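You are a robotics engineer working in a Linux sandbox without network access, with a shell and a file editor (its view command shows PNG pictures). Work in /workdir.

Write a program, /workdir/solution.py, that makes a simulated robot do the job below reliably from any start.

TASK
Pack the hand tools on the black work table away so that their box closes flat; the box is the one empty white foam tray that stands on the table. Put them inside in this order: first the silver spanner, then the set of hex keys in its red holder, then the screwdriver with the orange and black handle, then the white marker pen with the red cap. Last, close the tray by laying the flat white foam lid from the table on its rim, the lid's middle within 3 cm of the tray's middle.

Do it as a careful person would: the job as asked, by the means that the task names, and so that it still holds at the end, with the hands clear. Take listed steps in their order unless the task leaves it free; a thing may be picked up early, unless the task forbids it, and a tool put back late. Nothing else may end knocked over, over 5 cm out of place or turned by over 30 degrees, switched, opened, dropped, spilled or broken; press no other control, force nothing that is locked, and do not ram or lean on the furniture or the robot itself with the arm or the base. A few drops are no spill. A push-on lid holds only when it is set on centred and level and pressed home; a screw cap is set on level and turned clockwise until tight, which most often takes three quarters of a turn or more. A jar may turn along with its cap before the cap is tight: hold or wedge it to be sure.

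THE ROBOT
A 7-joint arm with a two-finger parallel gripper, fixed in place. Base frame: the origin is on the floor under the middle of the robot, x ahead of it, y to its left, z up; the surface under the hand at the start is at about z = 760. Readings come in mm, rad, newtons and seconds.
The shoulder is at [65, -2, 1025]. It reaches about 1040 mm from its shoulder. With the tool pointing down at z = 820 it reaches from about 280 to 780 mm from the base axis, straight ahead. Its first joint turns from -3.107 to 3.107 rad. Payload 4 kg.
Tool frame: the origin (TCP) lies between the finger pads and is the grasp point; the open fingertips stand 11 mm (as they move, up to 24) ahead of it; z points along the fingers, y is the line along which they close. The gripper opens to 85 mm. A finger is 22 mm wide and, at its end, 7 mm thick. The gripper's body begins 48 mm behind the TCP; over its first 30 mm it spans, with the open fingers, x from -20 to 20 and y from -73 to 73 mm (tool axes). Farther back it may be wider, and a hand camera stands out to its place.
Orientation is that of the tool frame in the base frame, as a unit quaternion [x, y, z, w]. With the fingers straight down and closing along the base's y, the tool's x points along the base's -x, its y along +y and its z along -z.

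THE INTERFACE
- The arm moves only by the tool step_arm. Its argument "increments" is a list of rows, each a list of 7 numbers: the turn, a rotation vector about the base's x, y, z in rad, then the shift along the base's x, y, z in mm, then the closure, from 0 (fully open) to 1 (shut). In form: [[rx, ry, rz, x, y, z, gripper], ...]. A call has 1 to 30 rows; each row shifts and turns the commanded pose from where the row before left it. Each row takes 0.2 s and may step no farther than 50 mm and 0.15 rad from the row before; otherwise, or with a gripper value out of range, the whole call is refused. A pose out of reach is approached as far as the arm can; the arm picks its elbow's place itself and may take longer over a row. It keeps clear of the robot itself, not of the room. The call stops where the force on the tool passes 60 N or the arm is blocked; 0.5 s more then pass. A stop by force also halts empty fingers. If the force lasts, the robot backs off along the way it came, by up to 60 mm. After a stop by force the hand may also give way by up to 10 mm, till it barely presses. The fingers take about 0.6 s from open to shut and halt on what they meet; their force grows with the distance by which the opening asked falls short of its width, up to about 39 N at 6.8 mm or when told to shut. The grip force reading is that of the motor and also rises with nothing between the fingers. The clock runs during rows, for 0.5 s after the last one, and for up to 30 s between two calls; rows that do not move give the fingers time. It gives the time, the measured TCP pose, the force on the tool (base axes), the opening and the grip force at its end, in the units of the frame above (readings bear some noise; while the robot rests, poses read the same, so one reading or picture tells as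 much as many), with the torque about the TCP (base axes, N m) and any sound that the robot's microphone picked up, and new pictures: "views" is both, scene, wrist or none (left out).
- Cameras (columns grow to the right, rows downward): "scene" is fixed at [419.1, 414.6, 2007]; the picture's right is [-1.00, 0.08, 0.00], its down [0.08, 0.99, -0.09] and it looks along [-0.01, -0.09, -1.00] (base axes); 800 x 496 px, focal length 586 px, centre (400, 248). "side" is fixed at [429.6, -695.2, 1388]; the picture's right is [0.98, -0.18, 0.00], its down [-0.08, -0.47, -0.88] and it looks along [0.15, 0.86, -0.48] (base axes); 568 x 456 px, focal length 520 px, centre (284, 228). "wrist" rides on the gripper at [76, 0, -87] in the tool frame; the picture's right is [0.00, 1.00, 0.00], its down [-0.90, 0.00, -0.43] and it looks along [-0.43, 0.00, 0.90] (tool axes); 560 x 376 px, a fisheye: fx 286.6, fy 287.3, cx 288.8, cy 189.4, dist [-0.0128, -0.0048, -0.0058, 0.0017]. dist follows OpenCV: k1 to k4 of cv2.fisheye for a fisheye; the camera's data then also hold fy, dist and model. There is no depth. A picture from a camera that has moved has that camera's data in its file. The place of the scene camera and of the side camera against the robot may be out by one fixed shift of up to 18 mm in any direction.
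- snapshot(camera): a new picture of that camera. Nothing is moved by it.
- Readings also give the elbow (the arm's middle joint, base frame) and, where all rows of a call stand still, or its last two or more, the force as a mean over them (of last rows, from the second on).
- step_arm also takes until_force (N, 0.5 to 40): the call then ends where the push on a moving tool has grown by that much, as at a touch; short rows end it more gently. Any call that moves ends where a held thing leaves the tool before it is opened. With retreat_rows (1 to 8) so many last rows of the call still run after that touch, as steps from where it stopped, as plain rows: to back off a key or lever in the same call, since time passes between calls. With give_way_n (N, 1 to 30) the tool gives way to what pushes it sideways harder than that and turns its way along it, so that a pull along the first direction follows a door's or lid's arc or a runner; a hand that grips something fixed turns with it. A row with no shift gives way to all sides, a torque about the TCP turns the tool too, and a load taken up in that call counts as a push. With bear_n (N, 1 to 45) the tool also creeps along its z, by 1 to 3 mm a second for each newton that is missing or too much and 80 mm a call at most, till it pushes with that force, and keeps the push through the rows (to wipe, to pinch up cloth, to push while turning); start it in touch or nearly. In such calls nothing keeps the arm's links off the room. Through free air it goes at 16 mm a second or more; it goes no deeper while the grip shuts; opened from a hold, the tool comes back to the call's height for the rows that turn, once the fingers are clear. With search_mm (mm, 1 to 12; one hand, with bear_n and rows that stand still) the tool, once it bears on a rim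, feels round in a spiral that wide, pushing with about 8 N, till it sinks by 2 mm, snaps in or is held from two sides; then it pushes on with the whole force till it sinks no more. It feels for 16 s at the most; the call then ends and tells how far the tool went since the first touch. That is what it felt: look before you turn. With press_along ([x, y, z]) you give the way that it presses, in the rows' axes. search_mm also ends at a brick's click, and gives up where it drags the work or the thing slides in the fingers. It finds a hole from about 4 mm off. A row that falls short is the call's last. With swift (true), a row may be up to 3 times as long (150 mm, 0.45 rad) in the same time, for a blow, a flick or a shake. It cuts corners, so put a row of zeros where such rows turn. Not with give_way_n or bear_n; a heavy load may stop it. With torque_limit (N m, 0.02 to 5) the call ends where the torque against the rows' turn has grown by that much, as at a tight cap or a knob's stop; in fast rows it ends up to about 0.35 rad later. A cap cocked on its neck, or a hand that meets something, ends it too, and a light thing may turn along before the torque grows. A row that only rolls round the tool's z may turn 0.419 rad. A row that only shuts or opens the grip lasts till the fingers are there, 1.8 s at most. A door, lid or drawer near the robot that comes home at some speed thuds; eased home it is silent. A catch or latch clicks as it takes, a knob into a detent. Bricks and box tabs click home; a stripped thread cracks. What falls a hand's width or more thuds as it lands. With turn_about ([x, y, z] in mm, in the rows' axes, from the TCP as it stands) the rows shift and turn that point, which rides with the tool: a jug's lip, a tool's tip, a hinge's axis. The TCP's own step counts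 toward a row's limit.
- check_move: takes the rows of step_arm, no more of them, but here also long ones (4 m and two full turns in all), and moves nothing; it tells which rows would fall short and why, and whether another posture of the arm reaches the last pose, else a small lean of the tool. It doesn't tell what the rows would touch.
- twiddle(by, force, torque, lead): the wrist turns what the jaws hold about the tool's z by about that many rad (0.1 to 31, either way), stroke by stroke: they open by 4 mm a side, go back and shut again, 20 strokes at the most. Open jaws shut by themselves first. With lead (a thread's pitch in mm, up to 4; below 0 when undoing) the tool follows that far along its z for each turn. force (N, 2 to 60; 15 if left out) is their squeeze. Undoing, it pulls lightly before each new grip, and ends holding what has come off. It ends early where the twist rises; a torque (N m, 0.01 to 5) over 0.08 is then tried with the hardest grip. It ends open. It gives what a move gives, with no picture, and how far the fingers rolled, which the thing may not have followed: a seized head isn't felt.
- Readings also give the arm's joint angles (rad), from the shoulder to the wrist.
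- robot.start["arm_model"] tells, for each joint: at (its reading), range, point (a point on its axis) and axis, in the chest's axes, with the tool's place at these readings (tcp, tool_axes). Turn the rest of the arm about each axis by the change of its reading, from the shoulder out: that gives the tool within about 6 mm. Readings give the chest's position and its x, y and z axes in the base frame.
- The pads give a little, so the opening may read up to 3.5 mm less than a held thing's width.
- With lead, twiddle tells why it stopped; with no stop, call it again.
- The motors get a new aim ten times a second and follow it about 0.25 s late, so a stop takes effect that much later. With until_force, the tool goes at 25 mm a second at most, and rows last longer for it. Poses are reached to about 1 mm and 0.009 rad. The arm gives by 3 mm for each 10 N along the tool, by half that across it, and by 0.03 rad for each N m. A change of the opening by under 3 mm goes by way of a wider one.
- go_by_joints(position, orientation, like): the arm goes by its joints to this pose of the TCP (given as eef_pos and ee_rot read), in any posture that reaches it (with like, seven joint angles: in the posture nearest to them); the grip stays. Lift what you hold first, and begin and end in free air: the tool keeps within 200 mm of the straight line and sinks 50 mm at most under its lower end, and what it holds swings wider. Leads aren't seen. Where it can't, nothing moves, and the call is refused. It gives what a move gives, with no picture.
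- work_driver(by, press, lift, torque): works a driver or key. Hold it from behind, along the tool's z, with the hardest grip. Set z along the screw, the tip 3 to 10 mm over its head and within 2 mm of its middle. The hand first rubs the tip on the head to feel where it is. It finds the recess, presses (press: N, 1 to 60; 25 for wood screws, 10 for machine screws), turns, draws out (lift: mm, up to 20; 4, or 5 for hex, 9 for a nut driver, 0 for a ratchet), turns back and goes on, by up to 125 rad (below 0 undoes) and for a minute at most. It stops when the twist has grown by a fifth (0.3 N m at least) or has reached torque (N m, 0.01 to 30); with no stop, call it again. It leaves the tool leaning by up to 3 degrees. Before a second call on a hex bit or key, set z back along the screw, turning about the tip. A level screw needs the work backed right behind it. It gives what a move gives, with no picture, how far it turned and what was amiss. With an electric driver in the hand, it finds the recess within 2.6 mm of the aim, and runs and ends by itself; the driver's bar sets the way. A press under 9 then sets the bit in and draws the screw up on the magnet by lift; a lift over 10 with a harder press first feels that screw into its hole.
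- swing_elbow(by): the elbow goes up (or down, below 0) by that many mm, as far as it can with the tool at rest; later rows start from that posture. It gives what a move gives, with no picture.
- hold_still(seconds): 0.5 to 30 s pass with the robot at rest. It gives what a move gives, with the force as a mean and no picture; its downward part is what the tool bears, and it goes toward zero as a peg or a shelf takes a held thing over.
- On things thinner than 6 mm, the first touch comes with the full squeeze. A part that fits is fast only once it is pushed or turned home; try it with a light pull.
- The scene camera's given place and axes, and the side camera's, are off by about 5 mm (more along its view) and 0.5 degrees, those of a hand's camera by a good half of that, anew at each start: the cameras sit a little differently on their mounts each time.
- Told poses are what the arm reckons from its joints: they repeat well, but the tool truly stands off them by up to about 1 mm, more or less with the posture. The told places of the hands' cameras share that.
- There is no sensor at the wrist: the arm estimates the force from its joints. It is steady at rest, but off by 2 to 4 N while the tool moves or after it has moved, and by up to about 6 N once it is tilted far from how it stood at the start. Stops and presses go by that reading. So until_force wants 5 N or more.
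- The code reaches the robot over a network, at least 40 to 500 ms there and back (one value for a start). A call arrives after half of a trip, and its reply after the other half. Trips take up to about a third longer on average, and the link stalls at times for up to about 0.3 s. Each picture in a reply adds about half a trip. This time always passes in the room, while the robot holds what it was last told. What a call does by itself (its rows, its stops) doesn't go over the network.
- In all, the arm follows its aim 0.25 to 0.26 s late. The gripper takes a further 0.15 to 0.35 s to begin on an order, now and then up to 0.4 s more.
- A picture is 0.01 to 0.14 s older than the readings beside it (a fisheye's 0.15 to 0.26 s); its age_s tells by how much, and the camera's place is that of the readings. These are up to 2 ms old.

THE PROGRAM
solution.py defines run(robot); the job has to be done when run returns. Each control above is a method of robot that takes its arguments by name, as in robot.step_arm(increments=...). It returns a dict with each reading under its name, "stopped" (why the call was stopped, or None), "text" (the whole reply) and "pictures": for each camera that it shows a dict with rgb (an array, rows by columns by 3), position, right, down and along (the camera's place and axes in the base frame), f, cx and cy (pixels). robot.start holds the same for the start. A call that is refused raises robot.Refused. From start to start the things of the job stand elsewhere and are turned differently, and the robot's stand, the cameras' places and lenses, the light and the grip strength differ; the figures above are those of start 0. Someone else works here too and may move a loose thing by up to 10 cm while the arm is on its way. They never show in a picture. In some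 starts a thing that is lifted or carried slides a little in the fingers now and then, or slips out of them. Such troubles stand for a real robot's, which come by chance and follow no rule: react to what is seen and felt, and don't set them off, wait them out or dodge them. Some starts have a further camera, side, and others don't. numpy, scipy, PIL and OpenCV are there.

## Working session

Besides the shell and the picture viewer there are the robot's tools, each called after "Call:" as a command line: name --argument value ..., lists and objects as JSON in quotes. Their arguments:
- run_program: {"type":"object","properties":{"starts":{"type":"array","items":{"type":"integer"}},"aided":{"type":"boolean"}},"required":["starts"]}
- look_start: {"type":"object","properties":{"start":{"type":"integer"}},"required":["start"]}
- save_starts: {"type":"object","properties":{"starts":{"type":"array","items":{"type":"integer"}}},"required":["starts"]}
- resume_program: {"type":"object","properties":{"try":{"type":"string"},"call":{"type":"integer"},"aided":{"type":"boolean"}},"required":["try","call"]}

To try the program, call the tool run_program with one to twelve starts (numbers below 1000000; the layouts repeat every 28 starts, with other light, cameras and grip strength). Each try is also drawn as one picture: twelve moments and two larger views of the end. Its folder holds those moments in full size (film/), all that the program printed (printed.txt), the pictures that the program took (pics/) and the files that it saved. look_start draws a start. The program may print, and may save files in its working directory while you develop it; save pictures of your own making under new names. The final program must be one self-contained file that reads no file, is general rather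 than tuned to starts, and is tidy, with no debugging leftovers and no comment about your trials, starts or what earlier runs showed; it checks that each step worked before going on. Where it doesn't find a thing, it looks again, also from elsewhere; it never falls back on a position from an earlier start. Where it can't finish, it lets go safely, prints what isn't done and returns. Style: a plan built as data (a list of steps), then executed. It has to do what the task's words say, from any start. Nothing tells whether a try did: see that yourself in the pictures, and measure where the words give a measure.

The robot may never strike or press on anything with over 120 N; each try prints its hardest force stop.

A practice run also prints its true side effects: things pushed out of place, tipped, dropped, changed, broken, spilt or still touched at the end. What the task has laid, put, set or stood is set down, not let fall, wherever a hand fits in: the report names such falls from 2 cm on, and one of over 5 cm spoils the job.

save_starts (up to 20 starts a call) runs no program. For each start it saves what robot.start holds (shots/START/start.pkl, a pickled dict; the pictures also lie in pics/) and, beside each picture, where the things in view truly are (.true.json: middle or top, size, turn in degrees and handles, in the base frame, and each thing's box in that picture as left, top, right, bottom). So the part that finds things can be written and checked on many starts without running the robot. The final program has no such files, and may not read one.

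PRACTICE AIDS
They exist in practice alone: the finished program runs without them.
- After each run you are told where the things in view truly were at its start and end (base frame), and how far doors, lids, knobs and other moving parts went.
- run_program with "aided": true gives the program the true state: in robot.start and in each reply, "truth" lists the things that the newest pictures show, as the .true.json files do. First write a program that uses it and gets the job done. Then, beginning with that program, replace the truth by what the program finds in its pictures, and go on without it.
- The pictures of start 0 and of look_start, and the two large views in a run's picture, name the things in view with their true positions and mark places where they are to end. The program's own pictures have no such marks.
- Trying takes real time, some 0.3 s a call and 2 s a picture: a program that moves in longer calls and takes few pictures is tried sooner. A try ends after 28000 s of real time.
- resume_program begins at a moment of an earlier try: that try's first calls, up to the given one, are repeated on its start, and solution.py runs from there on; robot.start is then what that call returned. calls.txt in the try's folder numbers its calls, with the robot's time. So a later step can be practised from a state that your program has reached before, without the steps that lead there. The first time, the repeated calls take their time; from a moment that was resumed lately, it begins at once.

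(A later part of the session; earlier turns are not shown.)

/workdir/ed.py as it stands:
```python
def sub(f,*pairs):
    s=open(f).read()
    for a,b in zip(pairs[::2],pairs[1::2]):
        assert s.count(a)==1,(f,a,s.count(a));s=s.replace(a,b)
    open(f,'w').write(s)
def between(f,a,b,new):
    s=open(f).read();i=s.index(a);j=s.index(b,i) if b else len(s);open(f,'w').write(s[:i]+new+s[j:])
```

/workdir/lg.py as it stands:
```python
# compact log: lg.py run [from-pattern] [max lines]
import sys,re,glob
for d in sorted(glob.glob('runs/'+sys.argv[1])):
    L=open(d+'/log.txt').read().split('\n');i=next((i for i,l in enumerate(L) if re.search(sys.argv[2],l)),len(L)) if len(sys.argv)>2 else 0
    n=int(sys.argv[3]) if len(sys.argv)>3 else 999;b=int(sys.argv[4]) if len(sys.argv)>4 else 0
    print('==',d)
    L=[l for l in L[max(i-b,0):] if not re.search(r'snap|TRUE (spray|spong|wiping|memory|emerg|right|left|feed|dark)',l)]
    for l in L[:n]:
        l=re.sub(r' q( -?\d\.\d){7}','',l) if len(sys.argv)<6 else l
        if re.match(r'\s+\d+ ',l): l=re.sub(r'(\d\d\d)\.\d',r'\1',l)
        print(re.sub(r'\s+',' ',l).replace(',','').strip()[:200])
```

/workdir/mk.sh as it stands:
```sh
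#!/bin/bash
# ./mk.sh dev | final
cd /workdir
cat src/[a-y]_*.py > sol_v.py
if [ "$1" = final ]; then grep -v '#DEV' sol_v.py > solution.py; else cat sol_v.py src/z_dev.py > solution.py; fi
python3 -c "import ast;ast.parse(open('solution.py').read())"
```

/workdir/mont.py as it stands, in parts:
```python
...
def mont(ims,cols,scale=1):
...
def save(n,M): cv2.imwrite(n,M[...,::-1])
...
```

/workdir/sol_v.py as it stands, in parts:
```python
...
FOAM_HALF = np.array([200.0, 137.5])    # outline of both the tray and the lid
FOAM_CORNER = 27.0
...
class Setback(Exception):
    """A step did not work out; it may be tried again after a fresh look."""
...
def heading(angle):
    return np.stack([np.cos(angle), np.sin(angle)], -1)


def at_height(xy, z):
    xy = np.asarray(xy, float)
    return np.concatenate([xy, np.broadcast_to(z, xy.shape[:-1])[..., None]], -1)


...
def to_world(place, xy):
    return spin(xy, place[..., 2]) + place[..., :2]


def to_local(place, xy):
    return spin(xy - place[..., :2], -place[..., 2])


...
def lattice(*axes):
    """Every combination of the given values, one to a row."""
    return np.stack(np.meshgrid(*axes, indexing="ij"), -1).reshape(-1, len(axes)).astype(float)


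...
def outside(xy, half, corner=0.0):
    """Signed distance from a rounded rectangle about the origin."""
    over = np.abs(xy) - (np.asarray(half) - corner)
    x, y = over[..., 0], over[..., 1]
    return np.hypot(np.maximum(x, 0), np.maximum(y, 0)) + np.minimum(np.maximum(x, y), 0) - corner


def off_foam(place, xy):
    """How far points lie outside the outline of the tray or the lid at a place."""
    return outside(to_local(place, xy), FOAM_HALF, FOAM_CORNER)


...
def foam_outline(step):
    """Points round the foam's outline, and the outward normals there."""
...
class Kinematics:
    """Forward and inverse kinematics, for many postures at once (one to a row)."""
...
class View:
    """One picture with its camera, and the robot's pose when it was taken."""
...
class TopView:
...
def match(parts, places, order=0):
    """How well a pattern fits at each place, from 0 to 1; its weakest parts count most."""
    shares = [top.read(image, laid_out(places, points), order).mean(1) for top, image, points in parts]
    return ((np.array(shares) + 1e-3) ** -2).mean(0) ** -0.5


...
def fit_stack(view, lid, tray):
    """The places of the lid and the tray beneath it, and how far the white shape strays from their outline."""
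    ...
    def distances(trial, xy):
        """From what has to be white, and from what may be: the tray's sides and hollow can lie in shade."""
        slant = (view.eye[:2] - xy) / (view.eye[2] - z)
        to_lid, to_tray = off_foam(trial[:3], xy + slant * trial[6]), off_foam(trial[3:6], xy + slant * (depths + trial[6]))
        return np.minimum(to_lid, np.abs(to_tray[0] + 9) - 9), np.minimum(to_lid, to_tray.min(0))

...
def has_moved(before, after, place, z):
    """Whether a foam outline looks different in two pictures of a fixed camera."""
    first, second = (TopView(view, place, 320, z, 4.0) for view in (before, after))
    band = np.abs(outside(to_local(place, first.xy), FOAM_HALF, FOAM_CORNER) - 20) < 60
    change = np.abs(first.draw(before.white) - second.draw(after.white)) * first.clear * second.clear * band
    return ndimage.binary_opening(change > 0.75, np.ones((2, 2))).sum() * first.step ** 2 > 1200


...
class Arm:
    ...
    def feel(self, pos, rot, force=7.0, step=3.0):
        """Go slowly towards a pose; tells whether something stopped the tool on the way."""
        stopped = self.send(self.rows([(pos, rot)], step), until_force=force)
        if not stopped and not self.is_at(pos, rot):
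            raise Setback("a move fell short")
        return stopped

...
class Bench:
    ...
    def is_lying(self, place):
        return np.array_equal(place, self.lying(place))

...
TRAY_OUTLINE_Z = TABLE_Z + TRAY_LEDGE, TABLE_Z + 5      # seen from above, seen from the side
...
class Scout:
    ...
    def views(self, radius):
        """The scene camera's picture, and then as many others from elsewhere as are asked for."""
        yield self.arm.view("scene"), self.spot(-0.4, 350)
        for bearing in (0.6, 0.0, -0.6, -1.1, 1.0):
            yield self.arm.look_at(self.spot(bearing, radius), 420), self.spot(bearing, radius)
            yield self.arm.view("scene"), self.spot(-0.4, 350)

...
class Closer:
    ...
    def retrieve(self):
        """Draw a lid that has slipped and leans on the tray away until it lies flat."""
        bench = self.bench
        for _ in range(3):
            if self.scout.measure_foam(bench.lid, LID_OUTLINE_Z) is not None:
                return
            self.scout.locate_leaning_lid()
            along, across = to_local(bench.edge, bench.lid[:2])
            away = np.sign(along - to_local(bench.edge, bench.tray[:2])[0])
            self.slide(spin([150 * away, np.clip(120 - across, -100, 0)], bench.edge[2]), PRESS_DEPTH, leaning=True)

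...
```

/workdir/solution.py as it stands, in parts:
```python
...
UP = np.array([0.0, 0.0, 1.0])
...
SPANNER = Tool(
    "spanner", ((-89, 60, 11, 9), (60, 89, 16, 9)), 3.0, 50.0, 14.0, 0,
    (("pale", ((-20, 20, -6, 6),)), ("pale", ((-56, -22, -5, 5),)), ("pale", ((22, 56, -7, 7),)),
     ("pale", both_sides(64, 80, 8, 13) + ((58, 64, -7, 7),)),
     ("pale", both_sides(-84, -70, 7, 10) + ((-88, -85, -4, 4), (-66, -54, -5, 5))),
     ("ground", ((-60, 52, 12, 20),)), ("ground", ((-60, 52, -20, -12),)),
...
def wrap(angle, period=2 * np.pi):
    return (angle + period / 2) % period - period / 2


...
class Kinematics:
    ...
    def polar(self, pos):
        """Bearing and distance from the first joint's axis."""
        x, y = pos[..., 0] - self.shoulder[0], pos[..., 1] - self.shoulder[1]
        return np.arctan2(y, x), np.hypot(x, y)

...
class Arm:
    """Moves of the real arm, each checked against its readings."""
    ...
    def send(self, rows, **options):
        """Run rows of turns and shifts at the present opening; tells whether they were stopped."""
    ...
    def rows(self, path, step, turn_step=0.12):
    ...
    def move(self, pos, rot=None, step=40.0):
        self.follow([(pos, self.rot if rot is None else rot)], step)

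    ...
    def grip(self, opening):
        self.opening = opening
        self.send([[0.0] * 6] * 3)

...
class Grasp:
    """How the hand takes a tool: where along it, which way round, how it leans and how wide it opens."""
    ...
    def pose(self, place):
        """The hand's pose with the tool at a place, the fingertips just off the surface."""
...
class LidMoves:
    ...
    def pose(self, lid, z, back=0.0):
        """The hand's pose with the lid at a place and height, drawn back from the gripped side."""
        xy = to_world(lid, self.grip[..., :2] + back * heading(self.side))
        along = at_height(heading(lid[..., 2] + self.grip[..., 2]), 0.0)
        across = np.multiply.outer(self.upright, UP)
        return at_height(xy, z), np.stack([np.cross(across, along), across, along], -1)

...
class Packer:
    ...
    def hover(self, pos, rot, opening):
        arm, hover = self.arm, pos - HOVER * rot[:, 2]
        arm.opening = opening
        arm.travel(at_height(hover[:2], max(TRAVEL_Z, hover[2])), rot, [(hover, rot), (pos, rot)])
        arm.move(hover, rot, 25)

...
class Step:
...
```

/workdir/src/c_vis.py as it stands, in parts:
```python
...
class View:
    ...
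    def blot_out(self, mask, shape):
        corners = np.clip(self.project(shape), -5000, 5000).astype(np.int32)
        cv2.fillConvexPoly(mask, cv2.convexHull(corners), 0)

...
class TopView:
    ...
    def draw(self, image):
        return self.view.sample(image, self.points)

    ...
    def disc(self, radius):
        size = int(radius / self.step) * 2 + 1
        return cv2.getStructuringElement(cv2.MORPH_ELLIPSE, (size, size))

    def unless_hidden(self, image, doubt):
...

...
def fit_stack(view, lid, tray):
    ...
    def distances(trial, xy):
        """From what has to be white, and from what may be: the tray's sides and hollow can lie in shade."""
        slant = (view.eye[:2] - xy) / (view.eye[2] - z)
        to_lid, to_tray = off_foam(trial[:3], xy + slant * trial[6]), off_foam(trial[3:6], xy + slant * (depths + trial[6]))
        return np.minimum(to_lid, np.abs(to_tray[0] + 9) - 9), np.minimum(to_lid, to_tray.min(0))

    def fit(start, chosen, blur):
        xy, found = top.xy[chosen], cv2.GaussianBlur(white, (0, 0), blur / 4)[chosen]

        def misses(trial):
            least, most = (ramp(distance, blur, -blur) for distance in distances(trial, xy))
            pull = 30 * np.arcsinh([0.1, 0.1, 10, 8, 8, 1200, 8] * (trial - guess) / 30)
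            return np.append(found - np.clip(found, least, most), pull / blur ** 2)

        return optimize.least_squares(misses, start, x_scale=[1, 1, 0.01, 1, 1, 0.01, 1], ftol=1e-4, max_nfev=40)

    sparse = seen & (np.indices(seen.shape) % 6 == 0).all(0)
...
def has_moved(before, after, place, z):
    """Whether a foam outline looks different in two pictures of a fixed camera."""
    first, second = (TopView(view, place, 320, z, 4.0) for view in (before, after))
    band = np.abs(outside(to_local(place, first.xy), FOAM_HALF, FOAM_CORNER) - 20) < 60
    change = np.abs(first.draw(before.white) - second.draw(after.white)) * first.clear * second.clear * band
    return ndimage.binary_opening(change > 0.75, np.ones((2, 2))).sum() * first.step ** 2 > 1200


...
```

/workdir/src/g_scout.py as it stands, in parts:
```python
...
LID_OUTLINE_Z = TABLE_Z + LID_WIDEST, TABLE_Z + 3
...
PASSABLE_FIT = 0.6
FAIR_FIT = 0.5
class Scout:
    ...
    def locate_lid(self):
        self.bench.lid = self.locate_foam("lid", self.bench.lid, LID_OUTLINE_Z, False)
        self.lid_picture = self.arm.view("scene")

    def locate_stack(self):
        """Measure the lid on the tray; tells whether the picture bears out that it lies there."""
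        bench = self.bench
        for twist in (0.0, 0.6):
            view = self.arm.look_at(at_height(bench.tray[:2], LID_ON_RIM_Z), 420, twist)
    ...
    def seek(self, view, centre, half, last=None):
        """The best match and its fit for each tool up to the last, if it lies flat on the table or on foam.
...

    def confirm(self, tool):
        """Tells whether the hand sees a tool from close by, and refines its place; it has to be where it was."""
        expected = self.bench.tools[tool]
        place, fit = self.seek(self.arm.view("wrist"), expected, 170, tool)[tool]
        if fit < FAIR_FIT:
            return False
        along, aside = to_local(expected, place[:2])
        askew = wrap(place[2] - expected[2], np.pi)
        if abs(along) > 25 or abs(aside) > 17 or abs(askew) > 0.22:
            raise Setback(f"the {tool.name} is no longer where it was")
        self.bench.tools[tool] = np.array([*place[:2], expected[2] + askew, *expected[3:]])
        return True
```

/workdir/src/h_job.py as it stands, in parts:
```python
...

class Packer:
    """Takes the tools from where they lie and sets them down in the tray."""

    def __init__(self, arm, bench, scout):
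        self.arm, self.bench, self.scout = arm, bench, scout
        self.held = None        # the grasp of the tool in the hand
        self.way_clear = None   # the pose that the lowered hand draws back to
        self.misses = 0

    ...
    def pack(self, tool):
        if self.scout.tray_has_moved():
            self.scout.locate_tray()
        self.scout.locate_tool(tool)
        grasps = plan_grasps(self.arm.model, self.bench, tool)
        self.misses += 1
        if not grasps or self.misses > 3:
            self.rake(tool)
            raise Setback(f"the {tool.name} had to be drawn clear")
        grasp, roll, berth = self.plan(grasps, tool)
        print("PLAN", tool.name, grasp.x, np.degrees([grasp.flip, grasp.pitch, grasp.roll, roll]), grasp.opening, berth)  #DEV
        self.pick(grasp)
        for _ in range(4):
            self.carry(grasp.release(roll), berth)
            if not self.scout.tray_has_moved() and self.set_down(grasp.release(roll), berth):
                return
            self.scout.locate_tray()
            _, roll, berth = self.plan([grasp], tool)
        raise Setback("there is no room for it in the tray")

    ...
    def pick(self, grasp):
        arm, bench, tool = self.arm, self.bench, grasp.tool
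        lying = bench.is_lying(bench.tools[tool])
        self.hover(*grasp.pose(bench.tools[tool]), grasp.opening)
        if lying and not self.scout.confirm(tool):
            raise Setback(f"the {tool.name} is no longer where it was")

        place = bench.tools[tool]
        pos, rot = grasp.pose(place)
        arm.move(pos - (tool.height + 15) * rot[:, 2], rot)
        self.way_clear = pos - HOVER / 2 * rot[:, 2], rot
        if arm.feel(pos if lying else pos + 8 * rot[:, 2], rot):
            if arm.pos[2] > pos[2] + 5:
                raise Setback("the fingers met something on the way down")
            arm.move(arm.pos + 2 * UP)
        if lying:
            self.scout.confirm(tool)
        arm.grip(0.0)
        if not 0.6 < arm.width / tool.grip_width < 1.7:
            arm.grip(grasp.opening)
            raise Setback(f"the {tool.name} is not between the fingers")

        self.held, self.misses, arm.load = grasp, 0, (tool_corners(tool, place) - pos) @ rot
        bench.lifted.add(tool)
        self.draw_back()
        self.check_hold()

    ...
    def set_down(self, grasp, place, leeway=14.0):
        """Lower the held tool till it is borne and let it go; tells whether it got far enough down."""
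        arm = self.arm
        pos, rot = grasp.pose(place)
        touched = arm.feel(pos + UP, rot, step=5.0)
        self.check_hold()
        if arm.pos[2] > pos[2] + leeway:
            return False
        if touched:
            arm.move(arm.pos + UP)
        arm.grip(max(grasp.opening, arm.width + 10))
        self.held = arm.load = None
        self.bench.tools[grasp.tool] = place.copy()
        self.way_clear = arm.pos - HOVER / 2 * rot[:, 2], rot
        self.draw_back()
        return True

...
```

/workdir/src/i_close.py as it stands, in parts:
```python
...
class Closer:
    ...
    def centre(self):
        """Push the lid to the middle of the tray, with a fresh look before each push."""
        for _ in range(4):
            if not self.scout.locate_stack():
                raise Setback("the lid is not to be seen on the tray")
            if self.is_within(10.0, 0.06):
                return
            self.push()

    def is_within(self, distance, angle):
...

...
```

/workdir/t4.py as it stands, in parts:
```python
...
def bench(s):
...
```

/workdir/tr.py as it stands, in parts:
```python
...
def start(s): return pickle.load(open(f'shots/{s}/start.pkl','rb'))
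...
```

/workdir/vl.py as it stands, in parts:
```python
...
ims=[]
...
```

```bash
cd /workdir && cat > z_depth.py <<'E'
def make_plan(arm,bench,scout,packer,closer):
    def exp():
        global TIP_GAP
        TT=lambda:[x for x in arm.reading['truth'] if x['name']=='spanner'][0]
        for gx in (-76,-55,-35,-15,5,30,50,70):
          for gap in (8.5,7.5,6.5,5.5,4.8,4.1,3.4,2.7,2):
            TIP_GAP=gap
            t=arm.robot.T['spanner'];place=np.array([t[0],t[1],np.radians(t[3]),760,0])
            flip=0 if abs(wrap(place[2]-arm.model.polar(place)[0]))<1.57 else np.pi
            g=Grasp(SPANNER,gx,flip,0,0,46.)
            pos,rot=g.pose(place);arm.opening=46.
            if arm.pos[2]>900: packer.hover(pos,rot,46.)
            if gap>8: arm.move(pos+20*UP,rot)
            arm.move(pos,rot,5);arm.grip(0);z0=arm.pos[2];w0=arm.width
            if w0<3: print('EXP',gx,z0,'miss');arm.grip(46.);continue
            arm.send([[0,0,0,0,0,8]]*3+[[0]*6]*5)
            print('EXP',gx,z0,w0,arm.width,arm.pos[2]-TT()['centre'][2],TT().get('tilt'))
            held=arm.width>3
            arm.move(pos+1*UP,rot,5);arm.grip(46.)
            if held:break
          arm.move(pos+25*UP,rot)
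        print(TT())
    return [Step('exp',exp,lambda:True,1)]
E
./mk.sh; cat z_depth.py >> solution.py
```

```text
(no output)
```

Call:
run_program --starts '[28]' --aided true

```text
start 28: the program ran to its end; ended at 22 s after 10 calls; force stops 0; side effects: none; picture: runs/021_start28/film.png
truly, at the start (base frame, mm): spanner middle [138.0, 565.0, 764.0], turned -134.0 degrees; tray near top [530.0, 573.0, 781.0], turned -45.0 degrees; hex key set middle [257.0, 354.0, 774.0], turned -151.0 degrees; cross screwdriver middle [430.0, 311.0, 775.0], turned -118.0 degrees; marker pen middle [558.0, 205.0, 769.0], turned -30.0 degrees; foam lid middle [700.0, -52.0, 773.0], turned -45.0 degrees; rim of the white tray top [530.0, 573.0, 870.0], turned -44.0 degrees; white tray middle [530.0, 573.0, 815.0], turned -45.0 degrees
truly, at the end (base frame, mm): spanner middle [169.0, 504.0, 764.0], turned -126.0 degrees; tray near top [530.0, 573.0, 781.0], turned -45.0 degrees; hex key set middle [257.0, 354.0, 774.0], turned -151.0 degrees; cross screwdriver middle [430.0, 311.0, 775.0], turned -118.0 degrees; marker pen middle [558.0, 205.0, 769.0], turned -30.0 degrees; foam lid middle [700.0, -52.0, 773.0], turned -45.0 degrees; rim of the white tray top [530.0, 573.0, 870.0], turned -44.0 degrees; sponge middle [180.0, 746.0, 776.0]; wiping cloth middle [300.0, 849.0, 761.0], its own corners [[171.0, 853.0, 761.0], [293.0, 723.0, 761.0], [423.0, 844.0, 761.0], [302.0, 973.0, 761.0]], 100% lying open; white tray middle [530.0, 573.0, 815.0], turned -45.0 degrees; spray bottle middle [77.0, 884.0, 895.0], turned -135.0 degrees; memory stick middle [461.0, 872.0, 764.0], turned -25.0 degrees; spray bottle trigger middle [103.0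, 910.0, 985.0], turned to -0.0 degrees (shut 0.0, open 20.0)
truly, parts that move: spray bottle trigger turns from 0 (shut) to 20 (open) degrees: -0 at the start, -0 to -0 on the way, -0 at the end
```

```bash
cd /workdir && grep "EXP\|SETB\|Error\|name" runs/021_start28/log.txt | sed 's/np.float64//g;s/EXP//' | tr '\n' ';' | cut -c1-2500; cat runs/021_start28/printed.txt | tail -5
```

```text
 -76 792.6 miss; -76 791.3 18.8 0.0 51.200000000000045 1;SETBACK a move was cut short (stopped in row 1: the held thing left the tool; the commanded pose is now the measured one);
```

```bash
cd /workdir && grep -n "TRUE span" -B1 runs/021_start28/log.txt | cut -c1-110 | tail -5; python3 - <<'E'
from ed import *
sub('z_depth.py','(-76,-55,-35,-15,5,30,50,70)','(5,-15,-35,-52,28,48)','(8.5,7.5,6.5,5.5,4.8,4.1,3.4,2.7,2)','(8.1,6.5,5.5,4.8,4.1,3.4,2.7,2,1.3)',"arm.move(pos+1*UP,rot,5);","arm.send([[0]*6]);arm.send(arm.rows([(pos+1*UP,rot)],5));")
E
./mk.sh; cat z_depth.py >> solution.py
```

```text
18-   4 step 4  9.3 [190.9, 619.1, 791.9] F [-1, -2, 0] w 46.5 0 q 1.5 1.0 0.4 1.1 -0.4 1.1 -0.3 
19:      TRUE spanner [166, 504, 764, -124, 1]
--
25-   9 step 8  21.1 [208.5, 566.9, 815.2] F [1, 0, -2] w 0.0 18 q 1.5 0.9 0.3 1.3 -0.3 1.0 -0.1 
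26:      TRUE spanner [169, 504, 764, -126, 1]
```

Call:
run_program --starts '[28]' --aided true

```text
start 28: the program ran to its end; ended at 239 s after 137 calls; force stops 0; side effects: none; picture: runs/022_start28/film.png
truly, at the start (base frame, mm): spanner middle [138.0, 565.0, 764.0], turned -134.0 degrees; tray near top [530.0, 573.0, 781.0], turned -45.0 degrees; hex key set middle [257.0, 354.0, 774.0], turned -151.0 degrees; cross screwdriver middle [430.0, 311.0, 775.0], turned -118.0 degrees; marker pen middle [558.0, 205.0, 769.0], turned -30.0 degrees; foam lid middle [700.0, -52.0, 773.0], turned -45.0 degrees; rim of the white tray top [530.0, 573.0, 870.0], turned -44.0 degrees; white tray middle [530.0, 573.0, 815.0], turned -45.0 degrees
truly, at the end (base frame, mm): spanner middle [111.0, 623.0, 764.0], turned -172.0 degrees; tray near top [530.0, 573.0, 781.0], turned -45.0 degrees; hex key set middle [257.0, 354.0, 774.0], turned -151.0 degrees; cross screwdriver middle [430.0, 311.0, 775.0], turned -118.0 degrees; marker pen middle [558.0, 205.0, 769.0], turned -30.0 degrees; foam lid middle [700.0, -52.0, 773.0], turned -45.0 degrees; rim of the white tray top [530.0, 573.0, 870.0], turned -44.0 degrees; sponge middle [180.0, 746.0, 776.0]; spray bottle middle [77.0, 884.0, 895.0], turned -135.0 degrees; wiping cloth middle [300.0, 849.0, 761.0], its own corners [[171.0, 853.0, 761.0], [293.0, 723.0, 761.0], [423.0, 844.0, 761.0], [302.0, 973.0, 761.0]], 100% lying open; spray bottle trigger middle [103.0, 910.0, 985.0], turned to -0.0 degrees (shut 0.0, open 20.0)
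truly, parts that move: spray bottle trigger turns from 0 (shut) to 20 (open) degrees: -0 at the start, -0 to -0 on the way, -0 at the end
```

```bash
cd /workdir && grep "EXP\|SETB\|Error\|name" runs/022_start28/log.txt | sed 's/np.float64//g;s/EXP//' | tr '\n' ';' | cut -c1-2500; cat runs/022_start28/printed.txt | tail -5
```

```text
 5 792.3 miss; 5 790.9 miss; 5 790.1 miss; 5 790.5 miss; 5 788.1 13.5 13.2 24.0 5; -15 792.8 miss; -15 790.3 miss; -15 790.3 miss; -15 790.3 miss; -15 788.0 13.2 12.9 24.700000000000045 1; -35 791.9 miss; -35 790.7 miss; -35 790.5 miss; -35 788.7 11.9 11.9 24.799999999999955 1; -52 792.0 miss; -52 791.2 miss; -52 790.8 miss; -52 790.7 miss; -52 787.9 13.9 13.5 34.299999999999955 10; 28 792.5 miss; 28 790.5 miss; 28 789.8 miss; 28 789.8 miss; 28 789.7 miss; 28 789.8 miss; 28 789.9 miss; 28 789.8 miss; 28 784.7 14.9 14.9 21.100000000000023 1; 48 792.1 miss; 48 790.6 miss; 48 790.0 miss; 48 790.1 miss; 48 790.1 miss; 48 790.1 miss; 48 784.6 19.5 19.5 21.100000000000023 1;{'name': 'spanner', 'centre': [111.0, 623.0, 764.0], 'size': [174.0, 30.0, 9.0], 'yaw': -172.0, 'tilt': 1, 'foot_top_z': [758.0, 769.0], 'handles': [[110.0, 624.0, 764.0]]};
```

```bash
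cd /workdir && cat > t10.py <<'E'
import re,glob;from vw import views;from mont import *
ims=[]
for d in ['018_start12','018_start18','019_start24','019_start27']:
    V={n:(c,p) for n,c,p,r,T in views('runs/'+d)};first=None
    for l in open('runs/'+d+'/log.txt'):
        m=re.match(r'\s+(\d+) snap scene',l)
        if m:n=int(m[1])
        if 'STEP find the lid' in l: first=n
        if 'SETBACK the tray is no' in l: ims+=[lab(V[k][1]['rgb'][150:480,130:620].copy(),d[4:]+':'+str(k)) for k in (first,n)]
save('v/a.png',mont(ims,4,.8))
E
python3 t10.py
```

```text
(no output)
```

View /workdir/v/a.png

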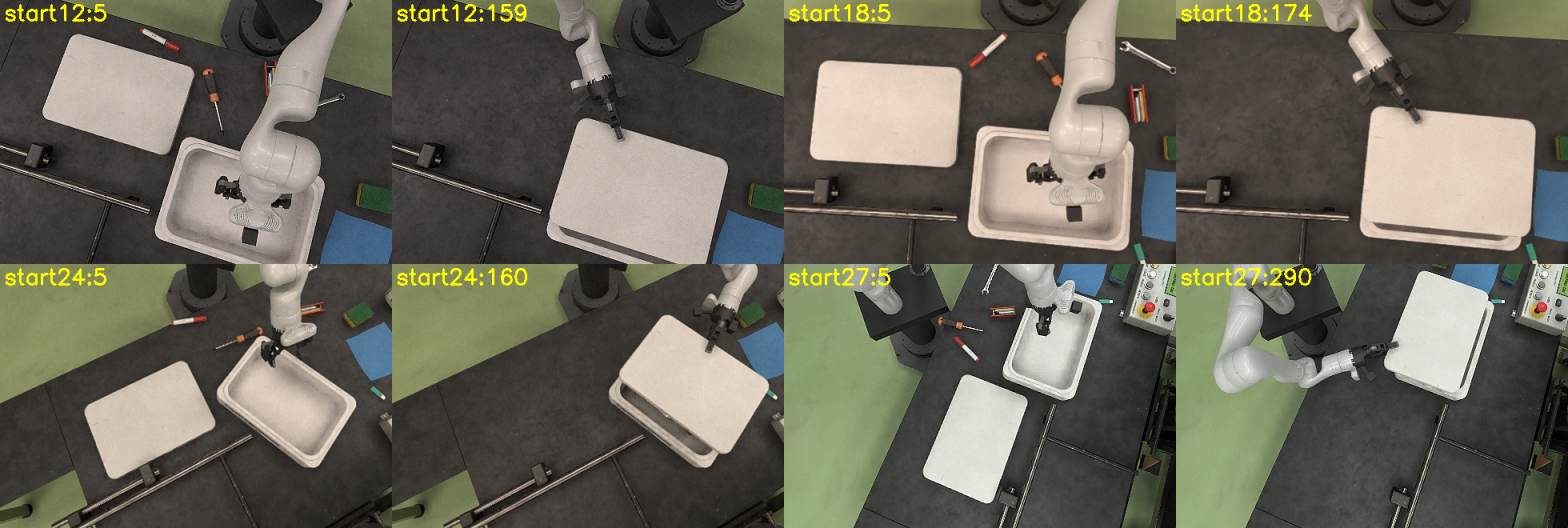

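```bash
cd /workdir && for d in 018_start11 018_start14 018_start18 019_start31 014_start2; do grep -B4 "SETBACK the [sh].* no longer" runs/$d/log.txt | grep "see [sh][pe]\|TRUE" | tr '\n' ' '; echo; done
python3 - <<'E'
from ed import *
between('src/g_scout.py','    def confirm(self, tool):',None,'''    def confirm(self, tool):
        """Tells whether the hand sees a tool where it was, and refines its place; None if it is not clearly seen."""
        expected, view = self.bench.tools[tool], self.arm.view("wrist")
        place, fit = self.seek(view, expected, 170, tool)[tool]
        if fit < FAIR_FIT:
            return None
        along, aside = to_local(expected, place[:2])
        parallax = abs(to_local(expected, view.eye[:2])[0]) / (view.eye[2] - expected[3]) * tool.height / 2
        along -= np.clip(along, -parallax, parallax)
        askew = wrap(place[2] - expected[2], np.pi)
        if abs(along) > 25 or abs(aside) > 17 or abs(askew) > 0.22:
            return False if fit > PASSABLE_FIT else None
        self.bench.tools[tool] = np.array([*to_world(expected, [along, aside]), expected[2] + askew, *expected[3:]])
        return True


''')
sub('src/g_scout.py','''        self.lid_picture = self.arm.view("scene")

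    def locate_stack''','''        self.lid_picture = self.arm.view("scene")
        points, normals = foam_outline(30)
        around = at_height(to_world(self.bench.lid, points + 25 * normals), LID_OUTLINE_Z[0])
        self.tray_picture.blot_out(self.tray_picture.clear, around)     # lest its move be taken for the tray's

    def locate_stack''')
sub('src/c_vis.py','''    band = np.abs(outside(to_local(place, first.xy), FOAM_HALF, FOAM_CORNER) - 20) < 60
    change = np.abs(first.draw(before.white) - second.draw(after.white)) * first.clear * second.clear * band
''','''    was_white = first.unless_hidden(first.draw(before.white), 1.0)
    band = (np.abs(off_foam(place, first.xy) - 20) < 60) & (cv2.erode(was_white, first.disc(28)) < 0.5)
    change = np.abs(was_white - second.draw(after.white)) * first.clear * second.clear * band
''',
'''        to_lid, to_tray = off_foam(trial[:3], xy + slant * trial[6]), off_foam(trial[3:6], xy + slant * (depths + trial[6]))
''','''        to_lid = off_foam(trial[:3], xy + slant * trial[6])
        to_tray = off_foam(trial[3:6], xy + slant * (depths + trial[6]))
''',
'''        return optimize.least_squares(misses, start, x_scale=[1, 1, 0.01, 1, 1, 0.01, 1], ftol=1e-4, max_nfev=40)
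''','''        leeway = np.array([150, 150, 0.8, 45, 45, 0.2, 12])
        return optimize.least_squares(misses, start, x_scale=[1, 1, 0.01, 1, 1, 0.01, 1], ftol=1e-4, max_nfev=40,
                                      bounds=(start - leeway, start + leeway))
''')
sub('src/h_job.py','''        if not grasps or self.misses > 3:''','''        if not grasps or self.misses > 4:''',
'''        for _ in range(4):
            self.carry''','''        for _ in range(3):
            self.carry''',
'''        lying = bench.is_lying(bench.tools[tool])
        self.hover(*grasp.pose(bench.tools[tool]), grasp.opening)
        if lying and not self.scout.confirm(tool):
''','''        lying = bench.is_lying(bench.tools[tool])
        wary = lying and self.misses < 3    # after that, the looks from above count for more than the close ones
        self.hover(*grasp.pose(bench.tools[tool]), grasp.opening)
        if wary and not self.scout.confirm(tool):
''',
'''        if arm.feel(pos if lying else pos + 8 * rot[:, 2], rot):
''','''        deeper = 8.0 if not lying else TIP_PRESS if tool.height < THIN else 0.0
        if arm.feel(pos + deeper * rot[:, 2], rot):
''',
'''        if lying:
            self.scout.confirm(tool)
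''','''        if wary and self.scout.confirm(tool) is False:
            raise Setback(f"the {tool.name} is no longer where it was")
''',
'''        touched = arm.feel(pos + UP, rot, step=5.0)
''','''        arm.move(pos + 30 * UP, rot, 25)
        touched = arm.feel(pos + UP, rot, step=5.0)
''',
'''class Packer:''','''THIN = 12.0         # a tool below this height is gripped with the fingertips just bearing on the surface
TIP_PRESS = 2.5


class Packer:''')
E
./mk.sh; python3 vl.py '018_start1[019]' 'stack.* [2-9]\.\d+ 0\.00' 
```

```text
      TRUE spanner [112, 470, 764, -20, 1]   see spanner [126.58 464.13   5.94] 0.62 
      TRUE hex key set [201, 547, 774, -126, 0]   see hex key set [202.08 547.76   4.09] 0.95 
      TRUE hex key set [235, 529, 774, -135, 0]   see hex key set [249.04 525.75   4.4 ] 0.64 
      TRUE spanner [49, 523, 764, 119, 1]   see spanner [ 49.15 526.97   2.09] 0.72 
```

View /workdir/v/a.png

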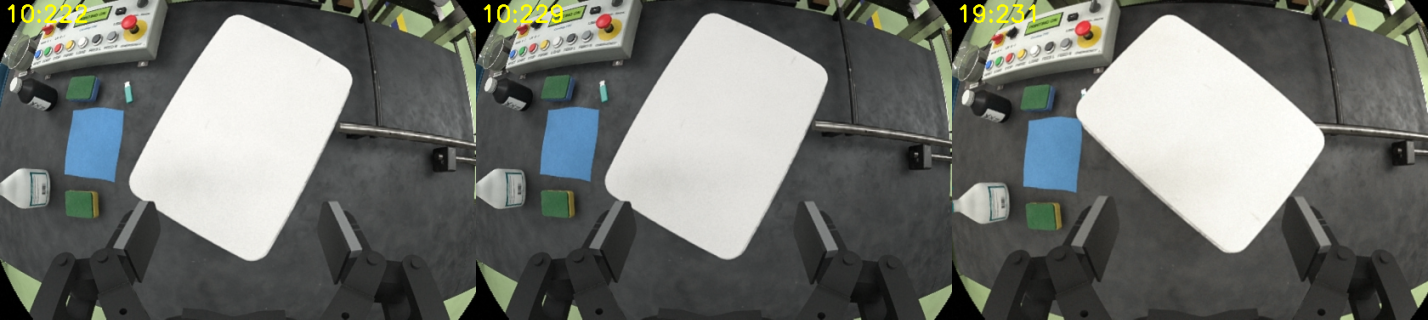

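```bash
cd /workdir && python3 - <<'E'
from ed import *
between('src/c_vis.py','    sparse = seen & (np.indices','def has_moved','''    sparse, fits = seen & (np.indices(seen.shape) % 6 == 0).all(0), []
    for shift in lattice([0, -70, 70], [0, -70, 70], [0]):
        rough = fit(guess + [*shift, *shift, 0], sparse, 16.0)
        least, most = distances(rough.x, top.xy.reshape(-1, 2))
        fine = fit(rough.x, seen & ((least > -20) & (most < 20)).reshape(seen.shape), 3.0)
        fits.append((fine.x[:3], fine.x[3:6], 40 * float((np.abs(fine.fun[:-7]) > 0.6).mean())))
        if fits[0][2] < 1.2:
            break
    return min(fits, key=lambda found: found[2])


''')
E
./mk.sh
cat > t6.py <<'E'
# replay every stack look of the runs
from sol_v import *;from vw import views;from tr import start;import time,sys,glob,re
from multiprocessing import Pool
np.set_printoptions(precision=0,suppress=True)
k=Kinematics(start(0));P=lambda t,d=0:np.array([t[0],t[1],np.radians(t[3]-d)])
def one(d):
    o=[]
    for n,c,p,r,T in [x for x in views(d) if x[1]=='wrist' and x[4]['foam lid'][2]>870][::2]:
        v=View(p,r,k);L,Y=P(T['foam lid']),P(T['rim of the white tray'],1)
        for e in(np.zeros(3),np.array([70,-60,0]))[:2 if not o else 1]:
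            l,y,s=fit_stack(v,L+e+[8,-8,.05],Y+e);o.append('%s%.0f/%.0f/%.1f'%('*' if e.any() else '',np.linalg.norm((L-Y)[:2]),np.linalg.norm((l-y-L+Y)[:2]),s))
    return d[5:]+' '+' '.join(o)
for s in Pool(4).map(one,sorted(glob.glob('runs/'+sys.argv[1]))):print(s)
E
OMP_NUM_THREADS=1 python3 t6.py '01[89]_*'
cat > t11.py <<'E'
# has_moved on replayed scene views: false alarms and detection of shifted copies
from sol_v import *;from vw import views;from tr import start;import sys,glob,re
k=Kinematics(start(0));P=lambda t,d=0:np.array([t[0],t[1],np.radians(t[3]-d)])
rng=np.random.default_rng(0);tot=np.zeros((2,4))
for d in sorted(glob.glob('runs/'+sys.argv[1])):
    S=[x for x in views(d) if x[1]=='scene'];n,c,p,r,T=S[1];ref=View(p,r,k);Y=P(T['rim of the white tray'],1);bad=[]
    pts,nn=foam_outline(30);ref.blot_out(ref.clear,at_height(to_world(P(T['foam lid']),pts+25*nn),780.))
    for n,c,p,r,T in S[2:]:
        lz=T['foam lid'][2];load=None
        if 870<lz<890 or (lz<800 and np.hypot(*(P(T['foam lid'])-P(S[1][4]['foam lid']))[:2])>5):continue
        if lz>=890:
            cs=lattice(*np.outer([*FOAM_HALF,13],[-1,1]));load=(at_height(to_world(P(T['foam lid']),cs[:,:2]),r['eef_pos'][2]+cs[:,2])-r['eef_pos'])@Rotation.from_quat(r['ee_rot']).as_matrix()
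        res=[1]
        for m in (0,30,60):
            q=dict(p);q['position']=np.array(p['position'])+at_height(m*heading(rng.uniform(0,7)),0.)
            v=View(q,r,k,load);v.clear=View(p,r,k,load).clear;res.append(has_moved(ref,v,Y,TRAY_OUTLINE_Z[0]))
        tot[int(lz>=890)]+=res
        if res[1]:print(d,n,lz)
print(tot)
E
python3 t11.py '01[89]_*'
```

```text
018_start1 51/3/0.1 *51/4/0.1 8/1/0.0 8/2/0.0
018_start10 46/5/0.1 *46/8/0.6 11/4/0.0 11/4/0.0
018_start11 48/2/0.1 *48/4/0.1 2/3/0.1 2/11/nan 2/11/nan 2/11/nan
018_start12 50/2/0.1 *50/3/0.1 4/3/0.2
018_start13 50/4/0.1 *50/4/0.1 6/1/0.2
018_start14 40/4/0.0 *40/5/0.0 5/1/0.0
018_start16 49/2/0.0 *49/3/0.0 3/2/0.1 3/2/0.2
018_start17 45/2/0.1 *45/3/0.1 9/3/0.2 9/4/0.2
018_start18 45/3/0.1 *45/3/0.1 7/4/0.1
018_start19 44/4/0.2 *44/5/0.2 10/1/0.2 10/2/0.1 10/1/0.2
018_start6 45/3/0.1 *45/3/0.1 4/4/0.1 4/4/0.1
018_start9 47/3/0.1 *47/3/0.1 2/4/0.2
019_start20 50/5/0.2 *50/5/0.2 12/1/0.0 12/1/0.0
019_start21 48/3/0.0 *48/4/0.0 5/1/0.0
019_start22 50/4/0.0 *50/5/0.0 6/4/0.0 6/4/0.0
019_start23 45/3/0.1 *45/3/0.1 6/3/0.2
019_start24 50/4/0.1 *50/5/0.1 3/3/0.0 3/3/0.1
019_start25 48/2/0.1 *48/3/0.1 1/2/0.0
019_start26 54/3/0.1 *54/3/0.1 3/10/0.2 3/10/0.1
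019_start27 40/3/0.1 *40/8/0.3 2/5/0.1 2/5/0.1
019_start28 51/3/0.1 *51/3/0.1 5/3/0.1
019_start31 52/3/0.6 *52/4/0.6 4/4/0.0 4/3/0.0
[[349.   0. 349. 349.]
 [ 26.   0.  19.  22.]]/workdir/sol_v.py:606: RuntimeWarning: Mean of empty slice.
  fits.append((fine.x[:3], fine.x[3:6], 40 * float((np.abs(fine.fun[:-7]) > 0.6).mean())))
numpy/_core/_methods.py:144: RuntimeWarning: invalid value encountered in scalar divide
  ret = ret.dtype.type(ret / rcount)
```

```bash
cd /workdir && python3 lg.py 018_start11 'STEP centre' 50 | cut -c1-150; python3 vl.py '018_start11' '^stack'
```

```text
== runs/018_start11
STEP centre the lid
184 step 1 344 [460 475 1194] F [0 1 -2] w 85.2 0
185 step 1 345 [460 475 1194] F [0 -1 -1] w 85.2 0
lift 0.38411837200909404
stack [468.54 487.87 2.4 ] [503.28 525.14 2.39] 0.061206645292917514 0.005382641684263945
188 step 10 349 [357 368 924] F [0 0 0] w 85.2 0
190 step 9 uf 352 [357 368 883] F [2 -1 1] w 85.2 0
191 step 22 uf 357 [400 417 883] F [1 -3 0] w 85.2 0
TRUE foam lid [504 524 883 -43 0]
192 step 1 358 [395 411 883] F [0 0 -1] w 85.2 0
193 step 2 359 [395 411 923] F [1 -1 -2] w 85.2 0
194 step 1 360 [395 411 935] F [1 -2 -2] w 85.2 0
195 step 9 362 [461 474 1193] F [1 -1 -2] w 85.2 0
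196 step 1 363 [461 474 1193] F [0 -1 -1] w 85.2 0
lift 0.36129042490012514
stack [501.9 525.95 2.39] [503.28 525.14 2.39] 0.08056747526053068 0.004948773421347141
199 step 1 365 [460 475 1194] F [1 0 -1] w 85.2 0
200 step 1 366 [460 475 1194] F [1 0 -1] w 85.2 0
lift -0.17467569721423426
stack [502.23 525.87 2.39] [ 503.39 1077.56 2.51] 0.27695124742504007 0.004983106162399054
203 step 12 371 [410 852 1087] F [-1 -1 -1] w 85.2 0
TRUE load button [415 1030 839 0 0]
TRUE lid [212 1047 923 -65 0]
TRUE purge button [380 1066 839 0 0]
TRUE nozzle spong [330 952 776 0 0]
TRUE stop button [344 1101 839 0 0]
204 step 1 372 [410 852 1087] F [0 -1 0] w 85.2 0
lift 197.08232705826936
stack [502.23 525.87 2.39] [526.14 998.24 3.4 ] 3.4272545978284956 0.0
206 step 16 385 [385 865 1089] F [0 -1 0] w 85.2 0
207 step 1 385 [385 866 1089] F [0 -1 0] w 85.2 0
lift 193.14298837631873
stack [502.23 525.87 2.39] [525.32 958.94 3.66] 3.210101293002847 0.0
SETBACK the lid is not to be seen on the tray
While trying to centre the lid: the lid is not to be seen on the tray
209 step 16 396 [411 852 1086] F [1 -2 -1] w 85.2 0
210 step 1 396 [411 852 1086] F [1 -1 -1] w 85.2 0
lift 197.9926839702648
stack [502.23 525.87 2.39] [525.39 993.78 3.43] 3.245751225106871 0.0
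212 step 16 409 [385 865 1088] F [1 0 0] w 85.2 0
213 step 1 410 [385 865 1088] F [1 -1 -2] w 85.2 0
lift 194.36293944155474
stack [502.23 525.87 2.39] [524.35 961.9 3.68] 3.1222519378088025 0.0
SETBACK the lid is not to be seen on the tray
While trying to centre the lid: the lid is not to be seen on the tray
215 step 16 420 [410 853 1087] F [-2 0 1] w 85.2 0
216 step 1 420 [410 853 1087] F [-2 0 1] w 85.2 0
lift 188.8896088908904
stack [502.23 525.87 2.39] [ 522.6 1014.18 3.36] 3.7665291930979636 0.0
218 step 15 432 [385 865 1088] F [0 -2 -1] w 85.2 0
```

View /workdir/v/a.png

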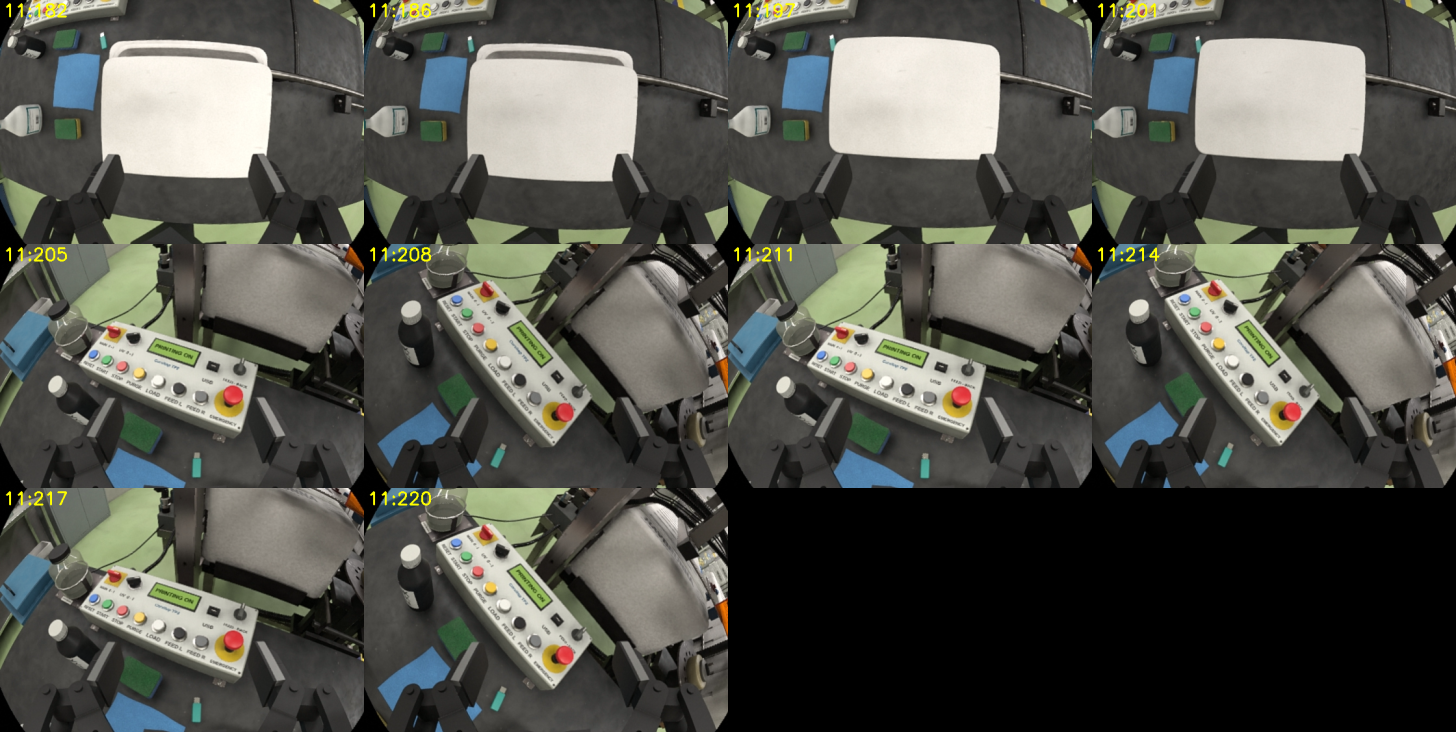

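```bash
cd /workdir && python3 - <<'E'
from ed import *
sub('src/i_close.py','''        for _ in range(4):
            if not self.scout.locate_stack():''','''        for pushes in range(4):
            if not self.scout.locate_stack():''','self.is_within(10.0, 0.06)','self.is_within(10.0 + 4 * pushes, 0.06 + 0.02 * pushes)')
E
cat > z_lid.py <<'E'
_follow=Arm.follow;_st=dict(leg=0,done=False)
def _f(self,path,step=40.):
    _follow(self,path,step)
    if self.load is not None and abs(self.rot[2,2])<.3 and not _st['done']:
        if 'want' not in _st:_st['want']=int(self.robot.start['pictures']['scene']['rgb'].sum()+SEED)%4
        if _st['leg']==_st['want']:
            _st['done']=True;o=self.opening;p=self.pos.copy();self.opening=50.
            self.send([[0,0,0,*(-20*self.rot[:,2])]]*2+[[0]*6]*6);self.grip(o);print('LIDDROP leg',_st['leg'],self.robot.T['foam lid'],self.width)
        _st['leg']+=1
Arm.follow=_f
E
./mk.sh; (echo SEED=0; cat z_lid.py) >> solution.py
```

```text
(no output)
```

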